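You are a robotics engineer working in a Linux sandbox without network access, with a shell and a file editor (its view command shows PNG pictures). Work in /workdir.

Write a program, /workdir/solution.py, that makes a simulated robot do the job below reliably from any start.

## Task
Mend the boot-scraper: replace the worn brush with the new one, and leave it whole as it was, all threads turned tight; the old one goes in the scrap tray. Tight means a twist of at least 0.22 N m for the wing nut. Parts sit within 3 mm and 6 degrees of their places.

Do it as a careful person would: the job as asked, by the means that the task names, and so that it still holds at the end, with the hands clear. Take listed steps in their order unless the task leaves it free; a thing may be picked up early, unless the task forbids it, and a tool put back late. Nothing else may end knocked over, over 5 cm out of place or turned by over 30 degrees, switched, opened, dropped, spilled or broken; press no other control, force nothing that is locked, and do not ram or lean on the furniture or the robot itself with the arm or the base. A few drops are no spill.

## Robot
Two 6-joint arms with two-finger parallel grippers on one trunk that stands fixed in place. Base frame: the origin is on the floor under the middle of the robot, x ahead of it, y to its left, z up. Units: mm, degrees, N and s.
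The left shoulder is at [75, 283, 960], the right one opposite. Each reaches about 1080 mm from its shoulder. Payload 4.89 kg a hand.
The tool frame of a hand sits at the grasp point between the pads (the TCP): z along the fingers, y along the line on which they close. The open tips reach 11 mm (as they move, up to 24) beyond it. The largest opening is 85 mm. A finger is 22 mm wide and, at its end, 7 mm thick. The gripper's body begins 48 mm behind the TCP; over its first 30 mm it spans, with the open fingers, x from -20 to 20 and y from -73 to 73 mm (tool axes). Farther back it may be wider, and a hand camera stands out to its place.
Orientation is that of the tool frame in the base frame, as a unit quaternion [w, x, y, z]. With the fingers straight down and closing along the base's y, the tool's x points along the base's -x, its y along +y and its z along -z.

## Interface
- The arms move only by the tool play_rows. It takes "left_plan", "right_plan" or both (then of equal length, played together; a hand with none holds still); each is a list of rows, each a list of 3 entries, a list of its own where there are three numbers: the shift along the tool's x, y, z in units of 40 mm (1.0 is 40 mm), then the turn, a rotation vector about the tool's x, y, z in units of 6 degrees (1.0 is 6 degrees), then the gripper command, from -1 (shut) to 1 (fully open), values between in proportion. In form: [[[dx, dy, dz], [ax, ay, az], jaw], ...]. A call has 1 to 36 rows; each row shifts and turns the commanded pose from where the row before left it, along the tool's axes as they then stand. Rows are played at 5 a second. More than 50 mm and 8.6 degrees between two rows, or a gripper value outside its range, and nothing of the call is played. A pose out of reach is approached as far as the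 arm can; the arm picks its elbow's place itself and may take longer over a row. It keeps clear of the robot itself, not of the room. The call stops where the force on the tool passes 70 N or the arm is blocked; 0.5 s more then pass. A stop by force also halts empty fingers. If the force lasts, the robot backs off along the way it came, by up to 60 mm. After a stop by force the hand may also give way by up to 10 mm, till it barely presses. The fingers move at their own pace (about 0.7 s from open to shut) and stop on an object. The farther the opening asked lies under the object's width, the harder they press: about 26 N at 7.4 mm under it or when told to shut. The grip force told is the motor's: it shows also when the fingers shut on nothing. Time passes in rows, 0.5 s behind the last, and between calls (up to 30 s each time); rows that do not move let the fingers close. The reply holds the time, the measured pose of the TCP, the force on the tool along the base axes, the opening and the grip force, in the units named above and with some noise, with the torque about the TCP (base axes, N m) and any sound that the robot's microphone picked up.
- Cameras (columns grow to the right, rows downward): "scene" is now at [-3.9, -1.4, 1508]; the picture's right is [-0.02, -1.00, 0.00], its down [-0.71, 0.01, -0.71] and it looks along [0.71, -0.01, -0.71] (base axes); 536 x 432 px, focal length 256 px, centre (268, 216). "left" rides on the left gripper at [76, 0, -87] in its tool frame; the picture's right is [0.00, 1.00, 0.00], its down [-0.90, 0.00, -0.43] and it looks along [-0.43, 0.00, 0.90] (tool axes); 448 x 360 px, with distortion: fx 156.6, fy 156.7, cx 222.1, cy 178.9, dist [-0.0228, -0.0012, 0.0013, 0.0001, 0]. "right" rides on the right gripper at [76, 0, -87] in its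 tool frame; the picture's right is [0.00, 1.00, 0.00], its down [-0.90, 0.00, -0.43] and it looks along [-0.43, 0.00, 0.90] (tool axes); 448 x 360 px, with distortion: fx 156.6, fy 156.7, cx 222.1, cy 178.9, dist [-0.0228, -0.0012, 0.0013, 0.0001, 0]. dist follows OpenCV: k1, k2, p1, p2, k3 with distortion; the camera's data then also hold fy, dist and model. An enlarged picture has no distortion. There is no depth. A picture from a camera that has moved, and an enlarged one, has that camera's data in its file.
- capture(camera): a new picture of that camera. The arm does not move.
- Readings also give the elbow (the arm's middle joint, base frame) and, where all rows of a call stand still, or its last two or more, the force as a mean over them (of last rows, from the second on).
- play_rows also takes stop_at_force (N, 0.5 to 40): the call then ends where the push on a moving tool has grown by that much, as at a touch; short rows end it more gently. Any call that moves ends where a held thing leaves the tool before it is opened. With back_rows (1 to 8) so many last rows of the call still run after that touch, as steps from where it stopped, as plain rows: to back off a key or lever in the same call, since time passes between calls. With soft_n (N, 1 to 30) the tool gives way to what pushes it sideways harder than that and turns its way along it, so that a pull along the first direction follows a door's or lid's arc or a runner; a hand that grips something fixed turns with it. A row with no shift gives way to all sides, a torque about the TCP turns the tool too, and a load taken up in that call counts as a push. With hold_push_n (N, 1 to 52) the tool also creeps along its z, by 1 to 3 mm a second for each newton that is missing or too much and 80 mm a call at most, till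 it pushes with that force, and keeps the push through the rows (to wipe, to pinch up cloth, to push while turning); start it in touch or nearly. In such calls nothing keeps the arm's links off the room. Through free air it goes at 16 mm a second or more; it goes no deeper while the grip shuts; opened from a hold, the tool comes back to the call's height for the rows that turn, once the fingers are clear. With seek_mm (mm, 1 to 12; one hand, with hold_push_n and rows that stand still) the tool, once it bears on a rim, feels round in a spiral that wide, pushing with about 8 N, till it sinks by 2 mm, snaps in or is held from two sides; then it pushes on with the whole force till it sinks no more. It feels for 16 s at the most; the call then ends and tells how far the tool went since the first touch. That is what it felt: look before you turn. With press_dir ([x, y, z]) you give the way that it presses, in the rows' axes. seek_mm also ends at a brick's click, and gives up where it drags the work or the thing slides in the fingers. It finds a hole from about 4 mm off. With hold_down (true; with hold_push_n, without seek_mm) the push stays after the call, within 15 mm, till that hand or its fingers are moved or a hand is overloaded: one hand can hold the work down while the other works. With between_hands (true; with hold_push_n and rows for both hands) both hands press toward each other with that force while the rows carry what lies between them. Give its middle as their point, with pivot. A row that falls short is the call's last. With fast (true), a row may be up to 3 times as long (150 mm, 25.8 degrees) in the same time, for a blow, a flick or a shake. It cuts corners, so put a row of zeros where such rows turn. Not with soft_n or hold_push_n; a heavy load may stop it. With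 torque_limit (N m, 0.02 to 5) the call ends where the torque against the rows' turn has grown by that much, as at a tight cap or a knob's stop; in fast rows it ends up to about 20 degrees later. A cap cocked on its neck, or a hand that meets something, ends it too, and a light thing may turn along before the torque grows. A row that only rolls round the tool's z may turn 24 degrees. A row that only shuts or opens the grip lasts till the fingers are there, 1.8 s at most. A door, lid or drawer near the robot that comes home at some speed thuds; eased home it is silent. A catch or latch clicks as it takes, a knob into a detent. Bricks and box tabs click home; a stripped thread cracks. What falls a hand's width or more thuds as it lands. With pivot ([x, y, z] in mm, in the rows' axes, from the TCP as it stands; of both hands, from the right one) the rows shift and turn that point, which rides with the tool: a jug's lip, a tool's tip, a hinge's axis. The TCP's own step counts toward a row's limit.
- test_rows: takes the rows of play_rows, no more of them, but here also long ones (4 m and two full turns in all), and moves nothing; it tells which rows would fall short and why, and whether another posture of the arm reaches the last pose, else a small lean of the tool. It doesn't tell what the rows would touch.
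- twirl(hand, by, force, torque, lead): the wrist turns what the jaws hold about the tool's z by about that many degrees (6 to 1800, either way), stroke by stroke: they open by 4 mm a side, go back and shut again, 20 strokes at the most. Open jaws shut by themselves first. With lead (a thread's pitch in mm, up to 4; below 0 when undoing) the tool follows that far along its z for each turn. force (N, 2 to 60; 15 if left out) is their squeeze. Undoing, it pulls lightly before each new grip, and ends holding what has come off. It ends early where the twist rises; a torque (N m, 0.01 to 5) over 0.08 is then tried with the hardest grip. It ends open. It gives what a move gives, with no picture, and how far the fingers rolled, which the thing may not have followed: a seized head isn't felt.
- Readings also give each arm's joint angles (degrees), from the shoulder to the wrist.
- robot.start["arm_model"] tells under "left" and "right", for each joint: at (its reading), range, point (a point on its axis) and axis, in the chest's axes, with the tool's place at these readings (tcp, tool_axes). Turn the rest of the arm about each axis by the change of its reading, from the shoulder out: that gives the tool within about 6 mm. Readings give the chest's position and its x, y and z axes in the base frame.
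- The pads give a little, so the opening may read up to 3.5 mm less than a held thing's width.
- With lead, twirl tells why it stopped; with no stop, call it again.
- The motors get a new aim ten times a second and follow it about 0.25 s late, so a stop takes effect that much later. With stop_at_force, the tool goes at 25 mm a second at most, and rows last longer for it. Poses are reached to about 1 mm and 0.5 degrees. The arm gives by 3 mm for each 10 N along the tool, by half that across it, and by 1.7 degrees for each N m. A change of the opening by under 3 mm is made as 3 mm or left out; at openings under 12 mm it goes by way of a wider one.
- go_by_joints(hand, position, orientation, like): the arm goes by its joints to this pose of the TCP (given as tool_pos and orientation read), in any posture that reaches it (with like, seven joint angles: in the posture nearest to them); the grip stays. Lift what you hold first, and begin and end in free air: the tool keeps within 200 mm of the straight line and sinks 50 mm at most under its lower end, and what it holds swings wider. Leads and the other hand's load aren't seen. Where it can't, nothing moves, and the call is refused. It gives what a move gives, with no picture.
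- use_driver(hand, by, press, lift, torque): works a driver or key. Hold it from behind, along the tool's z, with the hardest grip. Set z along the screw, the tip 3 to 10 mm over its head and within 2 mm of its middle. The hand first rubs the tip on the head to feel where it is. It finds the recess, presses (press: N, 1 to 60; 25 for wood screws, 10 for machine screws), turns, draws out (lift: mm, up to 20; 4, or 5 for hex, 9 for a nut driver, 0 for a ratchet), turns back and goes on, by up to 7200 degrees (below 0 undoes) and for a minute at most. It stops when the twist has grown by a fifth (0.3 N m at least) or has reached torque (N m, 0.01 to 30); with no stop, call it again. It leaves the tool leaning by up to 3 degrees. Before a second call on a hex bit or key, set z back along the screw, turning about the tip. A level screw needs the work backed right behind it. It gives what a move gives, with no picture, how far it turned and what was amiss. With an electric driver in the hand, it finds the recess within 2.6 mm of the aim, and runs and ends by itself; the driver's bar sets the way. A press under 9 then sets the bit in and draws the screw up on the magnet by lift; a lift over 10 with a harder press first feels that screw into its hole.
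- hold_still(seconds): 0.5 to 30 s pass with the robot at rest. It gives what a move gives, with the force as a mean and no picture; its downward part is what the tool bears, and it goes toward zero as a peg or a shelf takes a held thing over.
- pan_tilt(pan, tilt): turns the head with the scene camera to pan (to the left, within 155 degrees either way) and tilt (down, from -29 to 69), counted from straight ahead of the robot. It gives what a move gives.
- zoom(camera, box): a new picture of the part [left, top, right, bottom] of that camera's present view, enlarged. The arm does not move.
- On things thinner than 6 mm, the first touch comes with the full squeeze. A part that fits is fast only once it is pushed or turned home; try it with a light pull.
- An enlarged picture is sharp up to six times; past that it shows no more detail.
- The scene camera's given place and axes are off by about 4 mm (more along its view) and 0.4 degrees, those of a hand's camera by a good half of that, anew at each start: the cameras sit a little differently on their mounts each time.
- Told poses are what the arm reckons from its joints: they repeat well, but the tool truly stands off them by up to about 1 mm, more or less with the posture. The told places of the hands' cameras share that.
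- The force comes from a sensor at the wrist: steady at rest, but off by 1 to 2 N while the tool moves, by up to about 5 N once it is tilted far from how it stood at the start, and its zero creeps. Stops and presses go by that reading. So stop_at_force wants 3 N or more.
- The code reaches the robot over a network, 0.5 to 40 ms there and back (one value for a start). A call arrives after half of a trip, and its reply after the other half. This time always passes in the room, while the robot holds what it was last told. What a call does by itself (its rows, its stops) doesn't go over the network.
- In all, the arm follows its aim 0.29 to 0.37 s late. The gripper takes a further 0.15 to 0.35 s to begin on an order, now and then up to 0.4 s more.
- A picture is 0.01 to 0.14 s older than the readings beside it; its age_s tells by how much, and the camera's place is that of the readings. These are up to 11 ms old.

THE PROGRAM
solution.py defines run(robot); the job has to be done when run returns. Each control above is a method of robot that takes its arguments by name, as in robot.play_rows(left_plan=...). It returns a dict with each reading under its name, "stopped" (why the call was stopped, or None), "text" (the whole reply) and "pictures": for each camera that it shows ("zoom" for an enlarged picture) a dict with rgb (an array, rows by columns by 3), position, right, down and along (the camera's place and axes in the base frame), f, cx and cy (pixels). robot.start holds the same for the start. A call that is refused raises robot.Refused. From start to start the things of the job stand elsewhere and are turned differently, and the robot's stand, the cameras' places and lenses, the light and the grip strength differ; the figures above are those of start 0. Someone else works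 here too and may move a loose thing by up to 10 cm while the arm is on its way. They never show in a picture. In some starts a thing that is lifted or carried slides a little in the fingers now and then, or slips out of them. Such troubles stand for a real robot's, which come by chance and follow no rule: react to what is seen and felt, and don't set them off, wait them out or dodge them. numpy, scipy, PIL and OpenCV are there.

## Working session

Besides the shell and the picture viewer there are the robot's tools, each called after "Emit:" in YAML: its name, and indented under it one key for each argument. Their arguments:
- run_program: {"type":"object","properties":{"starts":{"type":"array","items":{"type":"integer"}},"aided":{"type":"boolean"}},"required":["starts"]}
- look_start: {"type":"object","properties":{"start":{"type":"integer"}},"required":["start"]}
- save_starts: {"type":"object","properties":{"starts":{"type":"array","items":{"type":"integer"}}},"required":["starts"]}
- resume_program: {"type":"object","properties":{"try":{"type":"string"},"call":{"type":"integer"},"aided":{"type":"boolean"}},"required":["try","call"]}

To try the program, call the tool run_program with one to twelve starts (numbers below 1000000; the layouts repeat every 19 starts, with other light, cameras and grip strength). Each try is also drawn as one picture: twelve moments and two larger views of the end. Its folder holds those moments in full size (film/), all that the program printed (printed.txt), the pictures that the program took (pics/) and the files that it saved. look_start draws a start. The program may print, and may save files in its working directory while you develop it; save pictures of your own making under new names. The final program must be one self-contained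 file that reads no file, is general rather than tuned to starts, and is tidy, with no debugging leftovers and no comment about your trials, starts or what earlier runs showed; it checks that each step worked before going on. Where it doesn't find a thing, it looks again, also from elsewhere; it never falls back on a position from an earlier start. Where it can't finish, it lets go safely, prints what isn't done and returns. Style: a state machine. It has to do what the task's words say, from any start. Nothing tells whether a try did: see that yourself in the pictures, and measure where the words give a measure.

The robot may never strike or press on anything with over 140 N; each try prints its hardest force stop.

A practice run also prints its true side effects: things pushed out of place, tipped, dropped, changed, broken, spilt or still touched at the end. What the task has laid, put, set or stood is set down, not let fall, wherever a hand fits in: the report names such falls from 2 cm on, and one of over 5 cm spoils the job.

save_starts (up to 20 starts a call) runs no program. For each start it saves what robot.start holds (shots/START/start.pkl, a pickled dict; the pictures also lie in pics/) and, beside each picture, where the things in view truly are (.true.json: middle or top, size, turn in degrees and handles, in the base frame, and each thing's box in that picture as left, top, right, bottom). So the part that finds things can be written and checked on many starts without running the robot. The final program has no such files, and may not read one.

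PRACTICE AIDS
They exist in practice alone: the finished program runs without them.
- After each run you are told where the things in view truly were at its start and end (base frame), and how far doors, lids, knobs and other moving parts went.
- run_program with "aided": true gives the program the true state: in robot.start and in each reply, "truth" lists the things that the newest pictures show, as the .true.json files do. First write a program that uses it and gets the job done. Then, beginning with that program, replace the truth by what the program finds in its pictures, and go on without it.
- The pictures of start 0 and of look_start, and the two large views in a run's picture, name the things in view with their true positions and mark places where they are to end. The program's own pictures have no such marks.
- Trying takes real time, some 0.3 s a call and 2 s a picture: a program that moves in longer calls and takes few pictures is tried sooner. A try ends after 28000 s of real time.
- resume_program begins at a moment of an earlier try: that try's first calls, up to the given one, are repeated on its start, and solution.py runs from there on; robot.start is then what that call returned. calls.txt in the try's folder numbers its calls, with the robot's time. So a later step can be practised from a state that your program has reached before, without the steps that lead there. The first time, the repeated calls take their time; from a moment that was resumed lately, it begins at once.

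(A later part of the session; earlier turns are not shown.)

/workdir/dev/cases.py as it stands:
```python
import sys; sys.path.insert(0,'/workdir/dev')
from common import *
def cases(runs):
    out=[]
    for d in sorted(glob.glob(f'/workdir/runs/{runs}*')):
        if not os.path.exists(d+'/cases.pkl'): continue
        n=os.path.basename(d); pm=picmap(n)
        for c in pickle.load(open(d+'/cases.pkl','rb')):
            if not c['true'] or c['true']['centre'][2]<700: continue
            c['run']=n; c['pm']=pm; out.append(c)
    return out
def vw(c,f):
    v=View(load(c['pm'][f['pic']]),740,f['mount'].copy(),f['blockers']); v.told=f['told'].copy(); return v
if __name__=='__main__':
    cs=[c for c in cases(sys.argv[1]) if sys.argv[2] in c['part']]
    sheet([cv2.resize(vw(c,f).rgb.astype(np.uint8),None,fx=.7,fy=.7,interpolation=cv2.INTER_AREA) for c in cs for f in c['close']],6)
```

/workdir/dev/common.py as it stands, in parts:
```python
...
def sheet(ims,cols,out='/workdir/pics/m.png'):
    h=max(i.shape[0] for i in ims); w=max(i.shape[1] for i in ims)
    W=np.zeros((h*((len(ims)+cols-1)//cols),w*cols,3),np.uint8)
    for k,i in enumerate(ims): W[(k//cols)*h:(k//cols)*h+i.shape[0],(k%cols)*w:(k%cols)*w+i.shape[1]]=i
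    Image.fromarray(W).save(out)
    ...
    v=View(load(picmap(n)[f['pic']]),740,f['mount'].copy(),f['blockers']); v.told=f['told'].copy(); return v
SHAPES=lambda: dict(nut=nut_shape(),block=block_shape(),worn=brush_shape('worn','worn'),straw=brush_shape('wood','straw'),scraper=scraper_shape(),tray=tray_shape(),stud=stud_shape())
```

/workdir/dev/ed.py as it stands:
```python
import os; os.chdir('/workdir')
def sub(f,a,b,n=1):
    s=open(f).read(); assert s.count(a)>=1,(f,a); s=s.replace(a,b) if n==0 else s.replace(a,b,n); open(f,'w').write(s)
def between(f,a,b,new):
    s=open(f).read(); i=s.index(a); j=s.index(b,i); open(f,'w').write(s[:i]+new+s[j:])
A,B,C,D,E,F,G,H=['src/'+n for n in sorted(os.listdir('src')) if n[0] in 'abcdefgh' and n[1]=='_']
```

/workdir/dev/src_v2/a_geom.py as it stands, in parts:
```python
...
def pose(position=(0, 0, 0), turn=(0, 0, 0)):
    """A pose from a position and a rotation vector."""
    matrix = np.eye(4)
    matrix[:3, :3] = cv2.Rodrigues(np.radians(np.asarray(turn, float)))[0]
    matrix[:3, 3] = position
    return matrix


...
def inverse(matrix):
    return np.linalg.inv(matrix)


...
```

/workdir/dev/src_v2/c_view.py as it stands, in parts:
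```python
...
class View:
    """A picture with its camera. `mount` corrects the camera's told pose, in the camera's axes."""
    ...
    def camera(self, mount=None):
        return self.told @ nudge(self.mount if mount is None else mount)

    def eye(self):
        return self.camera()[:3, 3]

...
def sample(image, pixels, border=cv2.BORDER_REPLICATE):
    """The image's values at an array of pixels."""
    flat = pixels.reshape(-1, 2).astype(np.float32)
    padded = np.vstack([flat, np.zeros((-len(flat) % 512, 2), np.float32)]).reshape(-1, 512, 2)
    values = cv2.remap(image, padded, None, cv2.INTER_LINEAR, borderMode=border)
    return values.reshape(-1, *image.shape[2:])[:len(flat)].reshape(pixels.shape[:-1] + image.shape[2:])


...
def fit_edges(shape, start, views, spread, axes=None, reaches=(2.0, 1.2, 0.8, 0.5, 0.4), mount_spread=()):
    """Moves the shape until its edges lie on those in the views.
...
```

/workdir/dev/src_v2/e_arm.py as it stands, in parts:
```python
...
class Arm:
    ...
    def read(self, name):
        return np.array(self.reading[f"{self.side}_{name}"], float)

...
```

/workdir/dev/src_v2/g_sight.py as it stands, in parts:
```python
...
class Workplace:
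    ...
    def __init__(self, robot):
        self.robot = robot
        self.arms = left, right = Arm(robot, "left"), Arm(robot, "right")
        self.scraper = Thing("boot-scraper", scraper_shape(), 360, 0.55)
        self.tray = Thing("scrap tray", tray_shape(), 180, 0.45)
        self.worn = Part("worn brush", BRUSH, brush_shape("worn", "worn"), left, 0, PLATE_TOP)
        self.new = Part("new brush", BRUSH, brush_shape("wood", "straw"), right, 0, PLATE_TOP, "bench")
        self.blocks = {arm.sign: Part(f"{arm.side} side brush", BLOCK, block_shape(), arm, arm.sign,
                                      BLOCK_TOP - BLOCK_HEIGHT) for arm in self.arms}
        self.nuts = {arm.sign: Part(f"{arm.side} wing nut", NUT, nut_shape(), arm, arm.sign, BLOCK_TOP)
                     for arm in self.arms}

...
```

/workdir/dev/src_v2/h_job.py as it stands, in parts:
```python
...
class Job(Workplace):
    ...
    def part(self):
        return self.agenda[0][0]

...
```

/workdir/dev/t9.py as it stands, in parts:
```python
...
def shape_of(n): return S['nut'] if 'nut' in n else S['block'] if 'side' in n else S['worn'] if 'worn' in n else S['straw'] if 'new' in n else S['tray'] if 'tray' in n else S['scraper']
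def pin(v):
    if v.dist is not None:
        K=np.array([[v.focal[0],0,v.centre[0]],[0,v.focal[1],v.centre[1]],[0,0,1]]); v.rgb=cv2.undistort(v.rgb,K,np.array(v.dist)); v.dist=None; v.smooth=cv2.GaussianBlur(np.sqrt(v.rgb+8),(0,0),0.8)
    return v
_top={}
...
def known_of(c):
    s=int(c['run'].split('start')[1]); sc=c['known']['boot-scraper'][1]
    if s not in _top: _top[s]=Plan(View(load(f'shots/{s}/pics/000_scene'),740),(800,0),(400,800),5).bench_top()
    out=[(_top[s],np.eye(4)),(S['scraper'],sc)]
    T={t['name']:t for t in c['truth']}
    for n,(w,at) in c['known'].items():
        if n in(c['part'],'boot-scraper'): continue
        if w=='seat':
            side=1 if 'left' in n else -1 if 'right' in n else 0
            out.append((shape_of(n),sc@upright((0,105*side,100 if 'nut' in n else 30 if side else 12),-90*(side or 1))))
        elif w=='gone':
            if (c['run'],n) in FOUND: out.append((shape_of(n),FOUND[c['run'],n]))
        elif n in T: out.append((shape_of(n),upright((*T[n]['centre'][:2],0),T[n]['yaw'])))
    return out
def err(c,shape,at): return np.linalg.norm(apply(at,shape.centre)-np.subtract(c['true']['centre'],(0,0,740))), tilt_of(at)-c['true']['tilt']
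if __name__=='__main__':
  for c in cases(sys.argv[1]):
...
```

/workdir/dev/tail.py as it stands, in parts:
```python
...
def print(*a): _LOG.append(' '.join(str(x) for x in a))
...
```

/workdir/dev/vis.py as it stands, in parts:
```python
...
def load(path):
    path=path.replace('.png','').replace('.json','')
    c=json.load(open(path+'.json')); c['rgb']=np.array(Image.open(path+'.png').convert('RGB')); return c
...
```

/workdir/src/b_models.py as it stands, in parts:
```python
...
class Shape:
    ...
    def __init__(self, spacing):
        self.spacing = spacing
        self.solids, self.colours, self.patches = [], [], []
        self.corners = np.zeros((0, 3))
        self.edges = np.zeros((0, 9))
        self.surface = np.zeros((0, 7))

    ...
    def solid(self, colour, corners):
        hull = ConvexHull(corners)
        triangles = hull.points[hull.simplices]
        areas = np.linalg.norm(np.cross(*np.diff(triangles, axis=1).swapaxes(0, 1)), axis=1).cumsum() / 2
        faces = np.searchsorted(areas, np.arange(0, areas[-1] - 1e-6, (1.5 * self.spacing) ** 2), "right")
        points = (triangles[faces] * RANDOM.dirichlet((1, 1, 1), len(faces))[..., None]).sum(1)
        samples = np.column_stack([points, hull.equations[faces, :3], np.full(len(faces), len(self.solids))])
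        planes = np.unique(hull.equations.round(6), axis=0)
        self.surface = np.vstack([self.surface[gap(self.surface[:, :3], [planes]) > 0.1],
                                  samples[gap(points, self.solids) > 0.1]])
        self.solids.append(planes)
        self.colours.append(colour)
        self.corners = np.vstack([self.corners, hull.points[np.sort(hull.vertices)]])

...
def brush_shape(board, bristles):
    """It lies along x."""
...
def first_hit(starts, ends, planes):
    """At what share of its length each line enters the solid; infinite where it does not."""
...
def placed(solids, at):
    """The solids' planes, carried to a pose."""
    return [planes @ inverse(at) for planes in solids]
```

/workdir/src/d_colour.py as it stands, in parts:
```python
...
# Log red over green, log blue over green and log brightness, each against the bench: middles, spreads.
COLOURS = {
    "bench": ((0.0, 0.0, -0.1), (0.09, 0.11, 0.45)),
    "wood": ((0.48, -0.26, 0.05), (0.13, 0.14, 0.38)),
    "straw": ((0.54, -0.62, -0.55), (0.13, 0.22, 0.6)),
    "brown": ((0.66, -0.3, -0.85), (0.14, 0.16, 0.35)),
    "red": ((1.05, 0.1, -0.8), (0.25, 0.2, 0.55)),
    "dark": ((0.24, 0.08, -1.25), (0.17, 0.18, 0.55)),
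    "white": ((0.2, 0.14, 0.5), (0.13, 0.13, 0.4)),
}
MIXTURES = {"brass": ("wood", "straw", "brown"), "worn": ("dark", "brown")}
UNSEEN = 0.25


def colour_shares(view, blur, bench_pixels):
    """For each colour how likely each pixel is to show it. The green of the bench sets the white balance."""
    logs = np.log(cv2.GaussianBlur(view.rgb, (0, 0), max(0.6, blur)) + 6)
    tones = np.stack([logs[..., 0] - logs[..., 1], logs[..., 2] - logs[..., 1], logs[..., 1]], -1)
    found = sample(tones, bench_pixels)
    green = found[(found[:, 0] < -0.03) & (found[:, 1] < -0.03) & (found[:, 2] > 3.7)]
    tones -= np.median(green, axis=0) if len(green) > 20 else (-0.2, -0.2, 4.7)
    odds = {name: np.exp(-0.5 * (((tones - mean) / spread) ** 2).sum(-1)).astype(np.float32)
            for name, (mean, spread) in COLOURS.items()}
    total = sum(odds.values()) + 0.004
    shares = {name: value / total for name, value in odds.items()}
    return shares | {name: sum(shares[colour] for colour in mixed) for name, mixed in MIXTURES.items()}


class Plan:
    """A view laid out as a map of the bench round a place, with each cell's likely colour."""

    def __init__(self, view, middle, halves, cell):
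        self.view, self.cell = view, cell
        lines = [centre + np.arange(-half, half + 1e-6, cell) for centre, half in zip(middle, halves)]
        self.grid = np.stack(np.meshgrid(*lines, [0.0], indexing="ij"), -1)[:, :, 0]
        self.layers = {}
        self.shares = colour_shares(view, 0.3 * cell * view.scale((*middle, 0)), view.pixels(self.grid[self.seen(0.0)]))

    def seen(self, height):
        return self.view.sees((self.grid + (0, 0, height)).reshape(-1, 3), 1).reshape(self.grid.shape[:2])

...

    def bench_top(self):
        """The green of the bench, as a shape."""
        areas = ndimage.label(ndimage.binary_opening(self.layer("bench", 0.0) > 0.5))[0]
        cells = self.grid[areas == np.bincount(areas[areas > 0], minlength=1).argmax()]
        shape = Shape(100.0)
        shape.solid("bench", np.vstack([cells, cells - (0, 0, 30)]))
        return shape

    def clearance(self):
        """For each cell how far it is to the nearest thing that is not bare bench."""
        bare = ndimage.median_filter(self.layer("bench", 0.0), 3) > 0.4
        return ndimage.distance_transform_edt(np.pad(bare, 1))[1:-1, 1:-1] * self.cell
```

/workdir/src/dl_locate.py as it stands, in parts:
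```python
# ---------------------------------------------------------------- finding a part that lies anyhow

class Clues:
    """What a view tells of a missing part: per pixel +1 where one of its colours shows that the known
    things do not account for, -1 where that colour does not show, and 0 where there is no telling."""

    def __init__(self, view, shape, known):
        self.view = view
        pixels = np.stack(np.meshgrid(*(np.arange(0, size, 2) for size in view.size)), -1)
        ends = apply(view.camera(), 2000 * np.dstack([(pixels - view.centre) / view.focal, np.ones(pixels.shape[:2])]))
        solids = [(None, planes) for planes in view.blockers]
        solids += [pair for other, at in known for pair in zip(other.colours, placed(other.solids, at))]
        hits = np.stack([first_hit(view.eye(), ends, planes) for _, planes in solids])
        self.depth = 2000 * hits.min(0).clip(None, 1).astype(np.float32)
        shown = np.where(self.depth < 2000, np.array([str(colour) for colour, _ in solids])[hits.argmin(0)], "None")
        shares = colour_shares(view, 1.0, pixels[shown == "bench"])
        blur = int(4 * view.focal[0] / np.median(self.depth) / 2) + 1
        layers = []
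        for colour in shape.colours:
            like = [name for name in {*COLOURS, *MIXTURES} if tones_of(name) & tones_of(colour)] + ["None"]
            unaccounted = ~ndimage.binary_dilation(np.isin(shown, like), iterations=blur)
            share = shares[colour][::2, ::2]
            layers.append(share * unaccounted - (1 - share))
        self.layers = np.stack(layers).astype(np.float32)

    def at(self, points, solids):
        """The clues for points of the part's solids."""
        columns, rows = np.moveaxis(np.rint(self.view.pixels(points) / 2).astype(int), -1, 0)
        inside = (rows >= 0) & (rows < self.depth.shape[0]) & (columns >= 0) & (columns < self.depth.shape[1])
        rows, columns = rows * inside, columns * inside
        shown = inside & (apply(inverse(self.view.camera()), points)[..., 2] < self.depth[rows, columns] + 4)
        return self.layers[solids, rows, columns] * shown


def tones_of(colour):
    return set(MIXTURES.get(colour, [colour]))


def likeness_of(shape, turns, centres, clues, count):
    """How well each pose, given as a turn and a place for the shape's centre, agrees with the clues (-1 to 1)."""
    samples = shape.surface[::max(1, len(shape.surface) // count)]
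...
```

```bash
cd /workdir && grep -h "CASE" runs/018*/log.txt | sed 's/array//g' | cut -c1-170; cat runs/017_start6/printed.txt | tail -20; python3 - <<'E'
import json,glob
for s in range(19):
    try:
        t=json.load(open(f'shots/{s}/pics/000_scene.true.json'))
    except Exception as e: print(s,e); continue
    t=t if isinstance(t,list) else t.get('things',t)
    print(s,[(x['name'][:8],[round(v) for v in x['centre'][:2]],round(x['yaw'])) for x in t if 'centre' in x and x['name'] not in('wing nut','side brush','worn brush')])
E
```

```text
CASE left wing nut from [-70.74 180.93 114.86] (([-77.93, 161.14,   8.  ]), -28.0, 87)
CASE right wing nut from [ -22.18 -129.8   115.68] (([ -80.  , -269.94,    7.  ]), 125.0, 117)
CASE right side brush from [-90.47 -85.76 114.41] (([-161.67,  -73.64,   27.  ]), 65.0, 90)
CASE left side brush from [-114.02   80.61  114.16] (([-981.26, -897.73, -713.  ]), 135.0, 90)
CASE worn brush from [ -3.95 241.89 121.37] (([  7.76, 195.67,  26.  ]), -177.0, 97)
CASE new brush from [-58.86 -90.49 115.35] (([-58.09, -90.38,  71.  ]), -90.0, 0)
CASE left wing nut from [-28.08 137.11 115.63] (([-34.85, 173.76,  11.  ]), -59.0, 0)
CASE right wing nut from [ -46.07 -154.76  115.53] (([ -51.64, -189.01,    7.  ]), 152.0, 117)
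CASE right side brush from [ -20.73 -101.1   114.66] (([-40.58, -52.83,  77.  ]), -180.0, 80)
CASE left side brush from [-99.3   83.05 113.74] (([-558.69, -156.24, -663.  ]), -101.0, 90)
CASE new brush from [ -37.56 -196.92  115.15] (([ -42.24, -187.37,   79.  ]), -86.0, 29)
CASE left wing nut from [-84.08 194.54  80.79] (([-84.6 , 194.24,  11.  ]), -4.0, 0)
CASE right wing nut from [ -75.42 -181.59  114.67] (([ -72.95, -183.21,   11.  ]), 4.0, 0)
CASE right side brush from [  -0.37 -104.97  104.35] (([ -0.62, -93.42,  65.  ]), 90.0, 0)
CASE left side brush from [-63.64  90.58 114.74] (([-170.61,  131.94,   31.  ]), 143.0, 90)
CASE worn brush from [ 0.46  0.34 11.7 ] (([ 0.32,  0.54, 33.  ]), -90.0, 0)
CASE new brush from [ -60.43 -320.93  115.59] (([ -60.68, -327.46,   21.  ]), 92.0, 0)
CASE left wing nut from [-84.   195.53  80.99] (([-131.6 ,  175.74,   11.  ]), -160.0, 180)
CASE right wing nut from [ -66.74 -174.98  114.79] (([-131.88, -158.89,    8.  ]), 107.0, 90)
CASE right side brush from [-91.11 -85.52 114.61] (([-112.64,  522.31, -713.  ]), 164.0, 90)
CASE left side brush from [-107.76   82.7   113.78] (([ 417.13,  562.46, -712.  ]), 2.0, 53)
CASE worn brush from [-15.17  97.96 115.17] (([-32.72,  84.7 ,  68.  ]), -73.0, 50)
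CASE new brush from [-61.15 -73.49 114.68] (([-114.27, -171.89, -714.  ]), -84.0, 97)
CASE left wing nut from [-40.43 148.26 115.74] (([-16.58, 223.56,   7.  ]), -17.0, 117)
CASE right wing nut from [ -31.44 -134.53  115.69] (([ -23.4 , -223.19,   13.  ]), -155.0, 51)
CASE right side brush from [-50.44 -95.2  113.52] (([-38.12, -89.01,  81.  ]), 89.0, 15)
CASE left side brush from [-48.21  94.68 113.67] (([-169.55,  461.33, -713.  ]), 5.0, 90)
CASE worn brush from [-1.04 -0.81 11.8 ] (([-1.57, -0.31, 33.  ]), -90.0, 0)
CASE new brush from [-60.63 -75.95 114.18] (([-144.11, -150.33,   26.  ]), 106.0, 97)
CASE left wing nut from [-59.05 168.81 115.1 ] (([-176.02,  146.75,    7.  ]), -66.0, 117)
CASE right wing nut from [ -84.15 -195.49   99.01] (([ -84.16, -194.95,   11.  ]), -2.0, 0)
CASE right side brush from [-90.32 -84.29 114.9 ] (([-169.76,  -84.7 ,   27.  ]), 93.0, 90)
CASE left side brush from [-22.63 100.59 114.17] (([ 456.27, -180.16, -713.  ]), -155.0, 90)
CASE worn brush from [-20.71 149.39 113.86] (([-43.44, 174.79,  71.  ]), -95.0, 61)
CASE new brush from [ -59.61 -258.11  115.94] (([ -69.44, -254.21,   29.  ]), -83.0, 4)
pick_up: the left side brush left the fingers
recover: the left side brush left the fingers
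pick_up: the new brush left the fingers
recover: the new brush left the fingers
pick_up: the left side brush is not to be seen
pick_up: the left side brush is not to be seen
pick_up: the left side brush is not to be seen
pick_up: the left side brush is not to be seen
pick_up: the left side brush is not to be seen
pick_up: the left hand did not get to its goal
Not done: left side brush to the seat; left wing nut to the seat; right wing nut to the seat
0 [('new brus', [709, -288], 103), ('scrap tr', [805, 400], 0)]
1 [('new brus', [894, -306], 91)]
2 [('new brus', [755, -522], -99), ('scrap tr', [755, 200], 0), ('boot-scr', [722, -100], -90)]
3 [('new brus', [883, -195], 176)]
4 [('new brus', [721, -276], 24), ('scrap tr', [705, 300], 0), ('boot-scr', [672, 0], -90)]
5 [('new brus', [692, -373], -13), ('boot-scr', [722, -100], -90), ('scrap tr', [755, 200], 0)]
6 [('new brus', [811, -440], -164), ('scrap tr', [805, 200], 0), ('boot-scr', [772, -100], -90)]
7 [('new brus', [699, -292], -92), ('scrap tr', [705, 300], 0)]
8 [('new brus', [768, -334], -128), ('scrap tr', [805, 250], 0), ('boot-scr', [772, -50], -90)]
9 [('new brus', [806, -295], -7), ('boot-scr', [722, 0], -90), ('scrap tr', [755, 300], 0)]
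10 [('new brus', [744, -397], -29), ('scrap tr', [805, 250], 0), ('boot-scr', [772, -50], -90)]
11 [('new brus', [882, -254], -150), ('scrap tr', [855, 400], 0)]
12 [('new brus', [641, -440], -147), ('scrap tr', [705, 250], 0)]
13 [('new brus', [730, -194], -92), ('scrap tr', [755, 400], 0), ('boot-scr', [722, 100], -90)]
14 [('new brus', [740, -270], 116), ('scrap tr', [705, 400], 0), ('boot-scr', [672, 100], -90)]
15 [('new brus', [821, -299], 84), ('scrap tr', [805, 300], 0)]
16 [('new brus', [772, -332], 178), ('boot-scr', [772, -100], -90)]
17 [('new brus', [865, -232], -159), ('boot-scr', [772, 0], -90)]
18 [('new brus', [811, -298], -100), ('boot-scr', [822, 0], -90)]
```

```bash
cd /workdir && cat dev/t12.py dev/t5.py dev/t10.py; cat dev/vis.py; python3 - <<'E'
import sys; sys.path.insert(0,'/workdir/dev')
from cases import *
cs=cases('018')
print(len(cs))
sheet([vw(c,c['wide'][k]).rgb.astype(np.uint8) for c in (cs[0],cs[4],cs[13]) for k in range(3)],3)
E
```

```text
import sys; sys.path.insert(0,'/workdir/dev')
from t9 import *
TR=pickle.load(open('dev/true018.pkl','rb')); FOUND.update(TR)
S['worn'].colours=['wboard','wbristle']; S['straw'].colours=['board','straw']
data={}
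for c in cases('018'):
    shape=shape_of(c['part']); known=known_of(c)
    if (c['run'],c['part']) in TR: known.append((shape,TR[c['run'],c['part']]))
    elif 'worn' in c['part'] and c['true']['tilt']==0: known.append((shape,c['known']['boot-scraper'][1]@upright((0,0,12),90)))
    else: continue
    for kind in('close','wide'):
      for f in c[kind]:
        v=pin(vw(c,f)); pixels=np.stack(np.meshgrid(*(np.arange(0,s,2) for s in v.size)),-1)
        ends=apply(v.camera(),2000*np.dstack([(pixels-v.centre)/v.focal,np.ones(pixels.shape[:2])]))
        solids=[('None',p) for p in v.blockers]+[p for o,at in known for p in zip(o.colours,placed(o.solids,at))]
        hits=np.stack([first_hit(v.eye(),ends,p) for _,p in solids]); shown=np.where(hits.min(0)<1,np.array([a for a,_ in solids])[hits.argmin(0)],'None')
        sc=v.scale(c['P']*(1,1,0)) 
        logs=np.log(cv2.GaussianBlur(v.rgb,(0,0),max(.8,1.0*sc*(1 if 'nut' in c['part'] else 2)))+6); tones=np.stack([logs[...,0]-logs[...,1],logs[...,2]-logs[...,1],logs[...,1]],-1)[::2,::2]
        fd=tones[shown=='bench']; g=fd[(fd[:,0]<-.03)&(fd[:,1]<-.03)&(fd[:,2]>3.7)]
        if len(g)<200: continue
        tones=tones-np.median(g,0)
        for n in set(shown.ravel())-{'None'}:
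            m=ndimage.binary_erosion(shown==n,iterations=2)
            if m.sum()>10: t=tones[m]; data.setdefault(n,[]).append(t[np.random.randint(len(t),size=150)])
W=np.zeros((600,1500,3),np.uint8)
cols=dict(bench=(0,255,0),brass=(255,255,0),wood=(255,160,100),board=(255,200,200),straw=(0,200,255),red=(255,0,0),brown=(150,80,0),dark=(100,100,255),wboard=(255,255,255),wbristle=(255,0,255))
for n,d in data.items():
    d=np.vstack(d); print(n,len(d),np.percentile(d,[5,25,50,75,95],axis=0).T.round(2).tolist())
    for t in d[np.random.randint(len(d),size=1500)]:
        cv2.circle(W,(int(100+t[0]*400),int(120-t[1]*260)),1,cols[n],-1); cv2.circle(W,(int(850+t[0]*400),int(200-t[2]*150)),1,cols[n],-1)
Image.fromarray(W).save('pics/m.png')
exec(open('/workdir/dev/common.py').read())
S,T,N=scraper_shape(),tray_shape(),brush_shape('wood','straw')
for s in range(19):
    g={t['name']:t for t in json.load(open(f'shots/{s}/pics/000_scene.true.json'))['things']}
    X,Y=g['worn brush']['centre'][:2]; nb=g['new brush']
    t=time.process_time()
    v=View(load(f'shots/{s}/pics/000_scene'),740); p=Plan(v,(800,0),(400,800),5)
    a,q=p.find(S,np.arange(-45,46,3)); b,r=p.find(T,np.arange(-90,90,4)); c,u=p.find(N,np.arange(-90,90,4))
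    print(s,a[:2,3]-(X,Y),round(yaw_of(a)),round(q,2),'|',b[:2,3]-(X+20,Y+300),round(yaw_of(b)),round(r,2),'|',c[:2,3]-nb['centre'][:2],round(wrap(yaw_of(c)-nb['yaw'],180)),round(u,2),round(time.process_time()-t,1))
import sys; sys.path.insert(0,'/workdir/dev')
from t9 import *
ims=[]
for key in sys.argv[2:]:
    run,part=key.split(':')
    c=[c for c in cases(run) if part in c['part']][0]; shape=shape_of(c['part']); known=known_of(c)
    for f in c[sys.argv[1]][:2]:
        v=pin(vw(c,f)); cl=Clues(v,shape,known)
        ims.append(v.rgb.astype(np.uint8))
        L=cl.layers; im=np.dstack([L[0],L[1],L[1]])*127+128
        ims.append(cv2.resize(im.astype(np.uint8),(448,360),interpolation=cv2.INTER_NEAREST))
sheet(ims,4)
import json, numpy as np, cv2
from PIL import Image
def load(path):
    path=path.replace('.png','').replace('.json','')
    c=json.load(open(path+'.json')); c['rgb']=np.array(Image.open(path+'.png').convert('RGB')); return c
def proj(c,P):
    P=np.asarray(P,float); d=P-np.array(c['position'])
    z=d@np.array(c['along']); x=d@np.array(c['right'])/z; y=d@np.array(c['down'])/z
    if c.get('dist') is not None:
        k1,k2,p1,p2,k3=c['dist']; r2=x*x+y*y; g=1+k1*r2+k2*r2**2+k3*r2**3
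        x,y=x*g+2*p1*x*y+p2*(r2+2*x*x), y*g+p1*(r2+2*y*y)+2*p2*x*y
    return np.stack([c['f']*x+c['cx'],c.get('fy',c['f'])*y+c['cy']],-1)
def ray(c,uv):
    uv=np.asarray(uv,float)
    x=(uv[...,0]-c['cx'])/c['f']; y=(uv[...,1]-c['cy'])/c.get('fy',c['f'])
    if c.get('dist') is not None:
        q=cv2.undistortPoints(np.stack([x,y],-1).reshape(-1,1,2),np.eye(3),np.array(c['dist'],float)).reshape(uv.shape); x,y=q[...,0],q[...,1]
    return x[...,None]*np.array(c['right'])+y[...,None]*np.array(c['down'])+np.array(c['along'])
def hit(c,uv,z):
    d=ray(c,uv); o=np.array(c['position']); return o+d*((z-o[2])/d[...,2])[...,None]
def ortho(c,x0,y0,z,hx,hy,res,grid=None):
    xs=x0+np.arange(hx,-hx-1e-6,-res); ys=y0+np.arange(hy,-hy-1e-6,-res)
    X,Y=np.meshgrid(xs,ys,indexing='ij'); uv=proj(c,np.stack([X,Y,np.full_like(X,z)],-1)).astype(np.float32)-0.5
    im=cv2.remap(c['rgb'],uv[...,0],uv[...,1],cv2.INTER_CUBIC)
    if grid:
        for k in np.arange(-int(hx/grid)*grid,hx+1e-6,grid):
            i=int(round((hx-k)/res)); 
            if i<im.shape[0]: im[i,::3]=(0,255,255); cv2.putText(im,'%g'%k,(2,i-2),0,.35,(255,255,0))
        for k in np.arange(-int(hy/grid)*grid,hy+1e-6,grid):
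            i=int(round((hy-k)/res)); 
            if i<im.shape[1]: im[::3,i]=(0,255,255); cv2.putText(im,'%g'%k,(i+2,10),0,.35,(255,255,0))
    return im
28
```

View /workdir/pics/m.png

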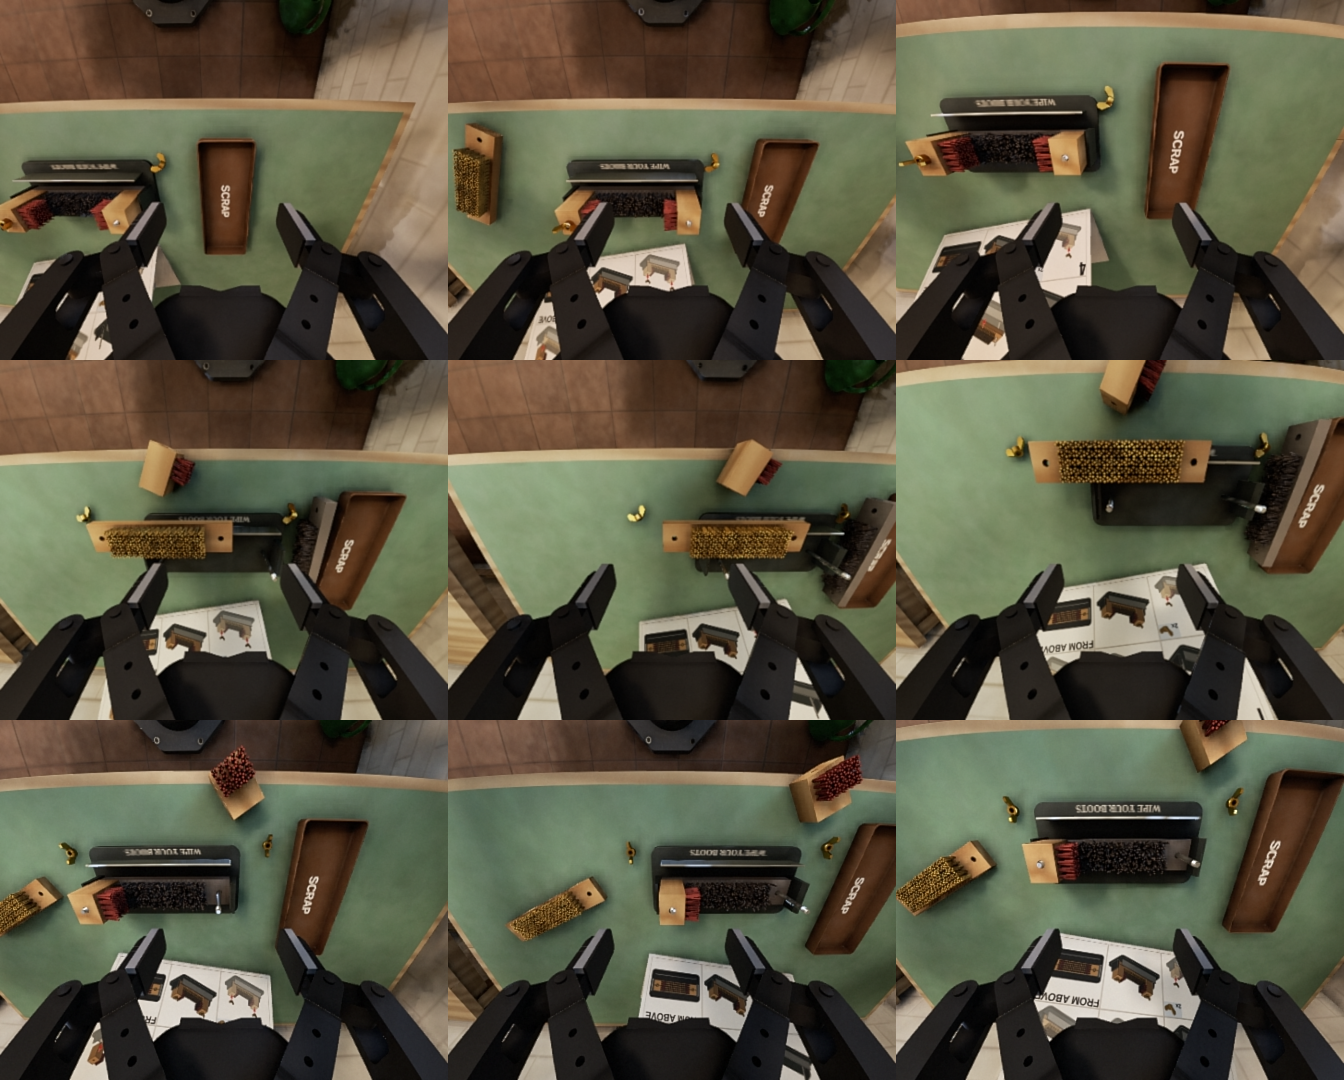

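```bash
cd /workdir && cat > dev/t13.py <<'E'
import sys; sys.path.insert(0,'/workdir/dev')
from cases import *
for c in cases('018'):
    o=[]
    for f in c['wide']+c['close']:
        v=vw(c,f); logs=np.log(cv2.GaussianBlur(v.rgb,(0,0),1)+6); t=np.stack([logs[...,0]-logs[...,1],logs[...,2]-logs[...,1],logs[...,1]],-1).reshape(-1,3)
        g=t[(t[:,0]<-.03)&(t[:,1]<-.03)&(t[:,2]>3.7)]
        o.append('%5.2f %5.2f %4.2f %2d%%'%(*np.median(g,0),100*len(g)/len(t)) if len(g) else '-')
    print(c['run'][4:],c['side'][0],c['part'][-5:],' | '.join(o[1:]))
E
python3 dev/t13.py | head -16
```

```text
start10 l g nut -0.08 -0.30 4.82 26% | -0.08 -0.32 4.83 41% | -0.09 -0.27 4.87 74% | -0.10 -0.27 4.91 73% | -0.09 -0.27 4.94 69%
start10 r g nut -0.12 -0.27 4.79 33% | -0.12 -0.28 4.95 45% | -0.15 -0.28 4.60 54% | -0.16 -0.28 4.64 59% | -0.13 -0.29 4.83 56%
start10 r brush -0.12 -0.28 4.86 24% | -0.12 -0.29 4.87 37% | -0.20 -0.24 4.56 40% | -0.17 -0.25 4.51 34% | -0.15 -0.25 4.74 38%
start10 l brush -0.08 -0.32 4.81 32% | -0.08 -0.32 4.75 38% | -0.09 -0.30 4.82 34% | -0.09 -0.27 4.78 21% | -0.08 -0.28 4.88 30%
start10 r brush -0.12 -0.27 4.94 28% | -0.12 -0.29 4.94 41% | -0.13 -0.31 4.67 56% | -0.14 -0.28 4.61 46% | -0.12 -0.29 4.85 58%
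start13 l g nut -0.19 -0.19 4.70 30% | -0.19 -0.20 4.61 41% | -0.21 -0.20 4.42 66% | -0.21 -0.19 4.44 68% | -0.20 -0.19 4.59 66%
start13 r g nut -0.20 -0.18 4.76 27% | -0.19 -0.18 4.86 42% | -0.21 -0.19 4.58 64% | -0.22 -0.18 4.71 60% | -0.21 -0.17 4.60 69%
start13 r brush -0.19 -0.18 4.80 31% | -0.19 -0.18 4.81 41% | -0.22 -0.15 4.76 32% | -0.17 -0.23 4.29 22% | -0.23 -0.15 4.67 38%
start13 r brush -0.19 -0.18 4.81 28% | -0.19 -0.18 4.87 44% | -0.20 -0.18 4.67 62% | -0.21 -0.17 4.78 59% | -0.19 -0.18 4.84 71%
start14 l g nut -0.17 -0.23 4.70 28% | -0.17 -0.24 4.70 41% | -0.16 -0.21 4.70 86% | -0.17 -0.21 4.65 80% | -0.16 -0.21 4.73 80%
start14 r g nut -0.13 -0.25 4.73 26% | -0.12 -0.26 4.83 44% | -0.14 -0.26 4.70 80% | -0.15 -0.25 4.55 84% | -0.13 -0.25 4.62 86%
start14 r brush -0.12 -0.26 4.84 37% | -0.12 -0.26 4.89 47% | -0.11 -0.33 4.48 26% | -0.11 -0.33 4.52 34% | -0.12 -0.29 4.56 33%
start14 l brush -0.17 -0.23 4.64 29% | -0.16 -0.23 4.81 43% | -0.18 -0.21 4.67 34% | -0.17 -0.21 4.74 38% | -0.17 -0.20 4.75 36%
start14 l brush -0.17 -0.22 4.76 38% | -0.16 -0.23 4.81 45% | -0.16 -0.22 4.77 60% | -0.16 -0.22 4.75 47% | -0.16 -0.22 4.86 61%
start14 r brush -0.12 -0.26 4.76 24% | -0.12 -0.27 4.74 43% | -0.12 -0.27 4.72 76% | -0.13 -0.26 4.73 60% | -0.12 -0.26 4.87 80%
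start7 l g nut -0.19 -0.21 4.72 28% | -0.18 -0.23 4.70 41% | -0.21 -0.16 4.76 94% | -0.22 -0.16 4.79 92% | -0.21 -0.15 4.62 95%
```

```bash
cd /workdir && cp -r src dev/src_v3 && python3 - <<'E'
exec(open('dev/ed.py').read())
between(D,'COLOURS = {','class Plan:','''COLOURS = {
    "bench": ((0.0, 0.0, -0.1), (0.09, 0.11, 0.45)),
    "wood": ((0.47, -0.24, 0.05), (0.12, 0.12, 0.38)),
    "gold": ((0.48, -0.66, -0.5), (0.15, 0.24, 0.6)),
    "brown": ((0.66, -0.3, -0.85), (0.14, 0.16, 0.35)),
    "red": ((1.05, 0.1, -1.0), (0.25, 0.2, 0.6)),
    "grey": ((0.33, 0.12, -0.5), (0.08, 0.1, 0.4)),
    "dark": ((0.22, 0.1, -1.35), (0.15, 0.15, 0.6)),
    "white": ((0.2, 0.14, 0.5), (0.13, 0.13, 0.4)),
}
UNSEEN = 0.25


def colour_odds(view, blur, bench_pixels):
    """How well each pixel fits each colour (0 to 1). The green of the bench sets the white balance."""
    logs = np.log(cv2.GaussianBlur(view.rgb, (0, 0), max(0.6, blur)) + 6)
    tones = np.stack([logs[..., 0] - logs[..., 1], logs[..., 2] - logs[..., 1], logs[..., 1]], -1)
    found = sample(tones, bench_pixels)
    green = found[(found[:, 0] < -0.03) & (found[:, 1] < -0.03) & (found[:, 2] > 3.7)]
    tones -= np.median(green, axis=0) if len(green) > 20 else (-0.2, -0.2, 4.7)
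    return {name: np.exp(-0.5 * (((tones - mean) / spread) ** 2).sum(-1)).astype(np.float32)
            for name, (mean, spread) in COLOURS.items()}


''')
sub(D,'''        self.shares = colour_shares(view, 0.3 * cell * view.scale((*middle, 0)), view.pixels(self.grid[self.seen(0.0)]))
''','''        odds = colour_odds(view, 0.3 * cell * view.scale((*middle, 0)), view.pixels(self.grid[self.seen(0.0)]))
        self.shares = {colour: value / (sum(odds.values()) + 0.004) for colour, value in odds.items()}
''')
between(D,'    def bench_top(self):','    def clearance','')
sub(B,'"brass"','"gold"',0)
sub(B,'self.solids, self.colours, self.patches = [], [], []','self.solids, self.hulls, self.colours, self.patches = [], [], [], []')
sub(B,'''        self.corners = np.vstack([self.corners, hull.points[np.sort(hull.vertices)]])''','''        self.hulls.append(hull.points[np.sort(hull.vertices)])
        self.corners = np.vstack(self.hulls)''')
sub(G,'brush_shape("worn", "worn")','brush_shape("grey", "dark")'); sub(G,'"wood", "straw"','"wood", "gold"')
sub('dev/common.py',"brush_shape('worn','worn')","brush_shape('grey','dark')"); sub('dev/common.py',"brush_shape('wood','straw')","brush_shape('wood','gold')")
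sub('dev/t5.py',"'straw'","'gold'")
open('src/dl_locate.py','w').write('''# ---------------------------------------------------------------- finding a part that lies anyhow

class Relief:
    """How high the known things, given as shapes with their poses, stand over the bench."""

    CORNER, CELL, CELLS = np.array([200.0, -1000.0]), 2.0, (600, 1000)

    def __init__(self, known):
        self.known = known
        self.heights = np.zeros(self.CELLS, np.float32)
        for hull in sorted((apply(at, hull) for shape, at in known for hull in shape.hulls), key=lambda h: h[:, 2].max()):
            outline = np.rint((hull[:, :2] - self.CORNER) / self.CELL).astype(np.int32)[:, ::-1]
            cv2.fillConvexPoly(self.heights, cv2.convexHull(outline), float(hull[:, 2].max()))

    def clearance(self, points):
        """How far the points are over whatever is under them."""
        cells = np.rint((points[..., :2] - self.CORNER) / self.CELL).astype(int).clip(0, np.subtract(self.CELLS, 1))
        return points[..., 2] - self.heights[cells[..., 0], cells[..., 1]]


class Clues:
    """What a view tells of a missing part. For each of its solids and each pixel: toward 1 where the solid's
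    colour fits better than what should show there without the part, toward -1 where it fits worse."""

    def __init__(self, view, shape, relief):
        self.view = view
        pixels = np.stack(np.meshgrid(*(np.arange(0, size, 2) for size in view.size)), -1)
        ends = apply(view.camera(), 2000 * np.dstack([(pixels - view.centre) / view.focal, np.ones(pixels.shape[:2])]))
        solids = [("dark", planes) for planes in view.blockers]
        solids += [pair for other, at in relief.known for pair in zip(other.colours, placed(other.solids, at))]
        hits = np.stack([first_hit(view.eye(), ends, planes) for _, planes in solids])
        self.depth = 2000 * hits.min(0).clip(None, 1).astype(np.float32)
        bare, scale = self.depth == 2000, view.focal[0] / view.eye()[2]
        odds = {colour: value[::2, ::2] for colour, value in colour_odds(view, 0.6 * shape.spacing * scale, pixels[bare]).items()}
        bench, green = np.zeros(bare.shape, np.uint8), ndimage.binary_opening(odds["bench"] > 0.2, iterations=2)
        if green.any():
            cv2.fillConvexPoly(bench, cv2.convexHull(cv2.findNonZero(green.astype(np.uint8))), 1)
        others = 0.02
        for colour, value in odds.items():
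            due = np.array([name == colour for name, _ in solids])[hits.argmin(0)] & ~bare
            due |= bare & ((colour == "bench") | (bench == 0) & (colour not in ("gold", "red")))
            others = others + value * np.maximum(ndimage.maximum_filter(due, 2 * int(1.5 * scale) + 3), 0.1)
        self.layers = np.stack([(odds[colour] - others) / (odds[colour] + others) for colour in shape.colours])

    def at(self, points, solids):
        """The clues for points of the part's solids."""
        columns, rows = np.moveaxis(np.rint(self.view.pixels(points) / 2).astype(int), -1, 0)
        inside = (rows >= 0) & (rows < self.depth.shape[0]) & (columns >= 0) & (columns < self.depth.shape[1])
        rows, columns = rows * inside, columns * inside
        shown = inside & (apply(inverse(self.view.camera()), points)[..., 2] < self.depth[rows, columns] + 4)
        return np.where(shown, self.layers[solids, rows, columns], -0.15)


def likeness_of(shape, turns, centres, clues, relief, count):
    """How well each pose, a turn and a place for the shape's centre, agrees with the clues and rests on something."""
    samples = shape.surface[::max(1, len(shape.surface) // count)]
    matrices = turns.as_matrix().swapaxes(1, 2)
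    points, normals = (samples[:, :3] - shape.centre) @ matrices + centres[:, None], samples[:, 3:6] @ matrices
    heights = relief.clearance(points) / shape.spacing
    scores = -2.0 * (heights < -1) - 0.04 * (heights.min(1, keepdims=True) - 2).clip(0, 10)
    for clue in clues:
        sight = clue.view.eye() - centres[:, None]
        facing = ((normals * sight).sum(-1) / np.linalg.norm(sight, axis=-1)).clip(0)
        scores += 4 * facing * clue.at(points, samples[:, 6].astype(int)) / len(clues)
    return scores.mean(1)


def likely_poses(shape, clues, relief, middle, halves):
    """The poses within a box that agree best with the clues, best first, each with its likeness."""
    spots = middle + RANDOM.uniform(-1, 1, (200000, 3)) * halves
    heights = relief.clearance(spots)
    spots = spots[(heights > 0) & (heights < 1.2 * shape.radius)]
    promise = np.mean([np.max([clue.at(spots, solid) for solid in range(len(shape.solids))], 0) for clue in clues], 0)
    spots = spots[np.argsort(-promise)[:1000]]
    turns = Rotation.random(6000, RANDOM)
    centres = spots[(len(spots) * RANDOM.random(6000) ** 2).astype(int)] - turns.apply(
        0.5 * (RANDOM.choice(shape.surface[:, :3], 6000) - shape.centre))
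    for keep, count, step in ((400, 60, 0.3), (150, 100, 0.16), (60, 200, 0.08), (30, 400, 0.04)):
        scores = likeness_of(shape, turns, centres, clues, relief, count)
        best = np.argsort(-scores)[:keep]
        turns, centres, scores = turns[best], centres[best], scores[best]
        for _ in range(24):
            steps = step * RANDOM.normal(size=(2, keep, 3)) * (RANDOM.random((2, keep, 3)) < 0.5)
            tried = turns * Rotation.from_rotvec(steps[0] * shape.radius / shape.girths), centres + 0.6 * shape.radius * steps[1]
            found = likeness_of(shape, *tried, clues, relief, count)
            better = (found > scores)[:, None]
            turns = Rotation.from_quat(np.where(better, tried[0].as_quat(), turns.as_quat()))
            centres, scores = np.where(better, tried[1], centres), np.maximum(found, scores)
    return [(pose(centres[i], np.degrees(turns[i].as_rotvec())) @ pose(-shape.centre), scores[i])
            for i in np.argsort(-scores)]


def fit_freely(shape, start, views):
    """Fits the edges of a shape that may lie anyhow."""
    size = shape.radius / 22
    return fit_edges(shape, start, views, [3 * size ** 0.5] * 3 + [6] * 3, pose(apply(start, shape.centre)),
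                     size ** 0.7 * np.array([2.5, 2, 1.4, 1, 0.7, 0.5, 0.4]))


''')
s=open('dev/t9.py').read()
s=s[:s.index("if __name__")].replace("    if s not in _top: _top[s]=Plan(View(load(f'shots/{s}/pics/000_scene'),740),(800,0),(400,800),5).bench_top()\n","").replace("(_top[s],np.eye(4)),","")
s+='''FOUND.update(pickle.load(open('dev/true018.pkl','rb')))
def one(c):
    shape=shape_of(c['part']); rel=Relief(known_of(c)); t0=time.process_time()
    wide=[Clues(pin(vw(c,f)),shape,rel) for f in c['wide']]
    r=likely_poses(shape,wide,rel,np.array([*c['P'][:2],60]),(220,220,60)); t2=time.process_time()
    vs=[vw(c,f) for f in c['close']]; close=[Clues(v,shape,rel) for v in vs]
    r2=likely_poses(shape,close,rel,np.subtract(c['true']['centre'],(0,0,740))+3,np.ones(3)*(shape.radius*.5+8))
    res=[(*fit_freely(shape,a,vs),q) for a,q in r2[:30:3]]; a,m,q=max(res,key=lambda x:x[1])
    return ' '.join(map(str,(c['run'][9:],c['part'],'tilt',c['true']['tilt'],'| wide %.2f e%.0f t%.0f'%(r[0][1],*err(c,shape,r[0][0])),'| close %.2f e%.1f t%.0f'%(r2[0][1],*err(c,shape,r2[0][0])),'| edge %.2f e%.1f t%.1f'%(m,*err(c,shape,a)),'| %.1f %.1f'%(t2-t0,time.process_time()-t2))))
if __name__=='__main__':
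  import multiprocessing as mp
  with mp.Pool(2) as p:
    for l in p.imap(one,[c for c in cases(sys.argv[1]) if len(sys.argv)<3 or sys.argv[2] in c['part']]): print(l,flush=True)
'''
open('dev/t9.py','w').write(s)
E
export OMP_NUM_THREADS=1 OPENBLAS_NUM_THREADS=1; time python3 dev/t9.py 018; python3 dev/t5.py
```

```text
10 left wing nut tilt 87 | wide 0.49 e2 t-0 | close 0.37 e0.8 t-2 | edge 0.57 e0.6 t0.3 | 1.9 2.3
10 right wing nut tilt 117 | wide 0.68 e3 t-10 | close 0.52 e0.8 t-1 | edge 0.50 e1.4 t0.6 | 1.9 2.5
10 right side brush tilt 90 | wide 0.34 e1 t-2 | close 0.43 e1.2 t-0 | edge 0.65 e0.6 t-0.2 | 1.8 2.1
10 worn brush tilt 97 | wide 0.43 e23 t-17 | close 0.40 e3.5 t-3 | edge 0.86 e1.2 t-0.1 | 1.8 2.1
10 new brush tilt 0 | wide 0.61 e3 t9 | close 0.46 e6.4 t14 | edge 0.82 e0.7 t0.6 | 1.6 2.0
13 left wing nut tilt 0 | wide 0.25 e1 t13 | close 0.50 e0.8 t5 | edge 0.49 e0.8 t1.2 | 1.9 2.4
13 right wing nut tilt 117 | wide 0.52 e4 t-18 | close 0.55 e1.2 t-7 | edge 0.49 e0.7 t1.6 | 1.7 2.3
13 right side brush tilt 80 | wide 0.63 e2 t1 | close 0.57 e0.6 t-1 | edge 0.77 e1.0 t-0.3 | 1.8 2.1
13 new brush tilt 29 | wide 0.42 e2 t-0 | close 0.36 e2.2 t0 | edge 0.79 e0.5 t-0.1 | 1.7 2.1
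14 left wing nut tilt 0 | wide 0.33 e2 t13 | close 0.49 e1.2 t2 | edge 0.57 e0.7 t0.9 | 1.7 2.3
14 right wing nut tilt 0 | wide 0.35 e1 t10 | close 0.51 e1.3 t0 | edge 0.66 e0.9 t0.1 | 1.7 2.2
14 right side brush tilt 0 | wide 0.44 e3 t8 | close 0.50 e2.3 t3 | edge 0.67 e0.8 t0.1 | 1.7 2.1
14 left side brush tilt 90 | wide 0.22 e6 t0 | close 0.29 e1.6 t-2 | edge 0.64 e1.4 t-0.4 | 1.6 2.0
14 worn brush tilt 0 | wide 0.08 e243 t138 | close -0.06 e275.9 t52 | edge 0.64 e191.5 t95.0 | 1.7 1.9
14 new brush tilt 0 | wide 0.65 e5 t12 | close 0.62 e1.8 t2 | edge 0.78 e0.6 t0.2 | 1.7 2.1
7 left wing nut tilt 180 | wide 0.29 e1 t-5 | close 0.44 e0.8 t-2 | edge 0.52 e0.9 t-0.8 | 1.8 2.4
7 right wing nut tilt 90 | wide 0.33 e2 t4 | close 0.74 e1.5 t-3 | edge 0.47 e1.7 t0.9 | 1.8 2.4
7 worn brush tilt 50 | wide 0.16 e4 t-8 | close 0.06 e5.6 t10 | edge 0.68 e0.7 t0.3 | 1.8 2.2
8 left wing nut tilt 117 | wide 0.80 e3 t25 | close 0.72 e0.8 t5 | edge 0.53 e1.0 t0.6 | 1.8 2.3
8 right wing nut tilt 51 | wide 0.57 e2 t-19 | close 0.46 e1.0 t-9 | edge 0.39 e1.2 t-0.6 | 1.8 2.3
8 right side brush tilt 15 | wide 0.52 e2 t-3 | close 0.50 e1.9 t-2 | edge 0.61 e1.2 t149.1 | 1.7 2.2
8 worn brush tilt 0 | wide 0.03 e259 t139 | close -0.08 e178.8 t93 | edge 0.51 e127.5 t93.5 | 1.7 2.0
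8 new brush tilt 97 | wide 0.39 e3 t-4 | close 0.50 e1.3 t-2 | edge 0.85 e1.5 t0.3 | 1.7 2.1
9 left wing nut tilt 117 | wide 0.41 e2 t19 | close 0.65 e1.1 t2 | edge 0.45 e0.8 t1.2 | 1.7 2.3
9 right wing nut tilt 0 | wide 0.21 e2 t25 | close 0.48 e1.0 t3 | edge 0.74 e0.7 t0.2 | 1.7 2.4
9 right side brush tilt 90 | wide 0.32 e2 t-1 | close 0.42 e2.4 t3 | edge 0.86 e1.1 t-0.1 | 1.8 2.2
9 worn brush tilt 61 | wide 0.43 e14 t8 | close 0.30 e8.5 t7 | edge 0.63 e1.5 t0.7 | 1.7 2.1
9 new brush tilt 4 | wide 0.55 e6 t7 | close 0.50 e2.6 t4 | edge 0.95 e0.7 t0.2 | 1.8 2.2
0 [-5.  5.] 0 0.68 | [-15.   0.] 2 0.66 | [-9. -2.] -1 0.76 1.5
1 [0. 0.] 0 0.74 | [-5.  5.] 2 0.72 | [-19.   1.] -1 0.41 1.5
2 [0. 5.] 0 0.76 | [-10.  10.] 2 0.73 | [5. 2.] -3 0.74 1.5
3 [0. 0.] 0 0.7 | [-5.  0.] -2 0.61 | [2. 0.] -2 0.66 1.5
4 [-10.   0.] 0 0.76 | [-20.   0.] 2 0.68 | [-11.   1.] -2 0.67 1.4
5 [  0. -10.] 0 0.72 | [ 0. -5.] 2 0.71 | [  3. -17.] -1 0.67 1.4
6 [5. 5.] 0 0.74 | [-5.  5.] 2 0.71 | [ 4. 10.] 2 0.72 1.4
7 [-5. 10.] 0 0.74 | [-5. 15.] 2 0.67 | [-4.  7.] -2 0.74 1.4
8 [0. 0.] 0 0.75 | [-5.  5.] 2 0.7 | [-3.  4.] -2 0.75 1.4
9 [15. -5.] 0 0.7 | [5. 0.] 2 0.68 | [ 19. -10.] -3 0.72 1.4
10 [0. 0.] 0 0.72 | [-10.   0.] 2 0.72 | [ 6. -3.] -1 0.68 1.4
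11 [-5. -5.] 0 0.67 | [-10.  -5.] 2 0.65 | [-7. -6.] 0 0.76 1.4
12 [-10.   5.] 0 0.78 | [-20.   5.] 2 0.72 | [-11.  10.] 1 0.71 1.5
13 [5. 0.] 0 0.69 | [-10.   0.] 2 0.61 | [ 0. -6.] -2 0.74 1.5
14 [10.  0.] 0 0.71 | [0. 0.] 2 0.68 | [ 5. -5.] 2 0.78 1.5
15 [15.  0.] 0 0.69 | [0. 5.] 2 0.68 | [ 4. -1.] -2 0.76 1.5
16 [-5. 15.] 0 0.77 | [-15.  15.] 2 0.75 | [-2. 12.] 0 0.67 1.5
17 [0. 0.] 0 0.73 | [-15.   5.] 2 0.61 | [0. 2.] 1 0.53 1.5
18 [ -5. -10.] 0 0.69 | [-20.  -5.] 2 0.66 | [-1. -7.] -2 0.75 1.4
real	0m57.332s
user	1m47.147s
sys	0m3.855s
```

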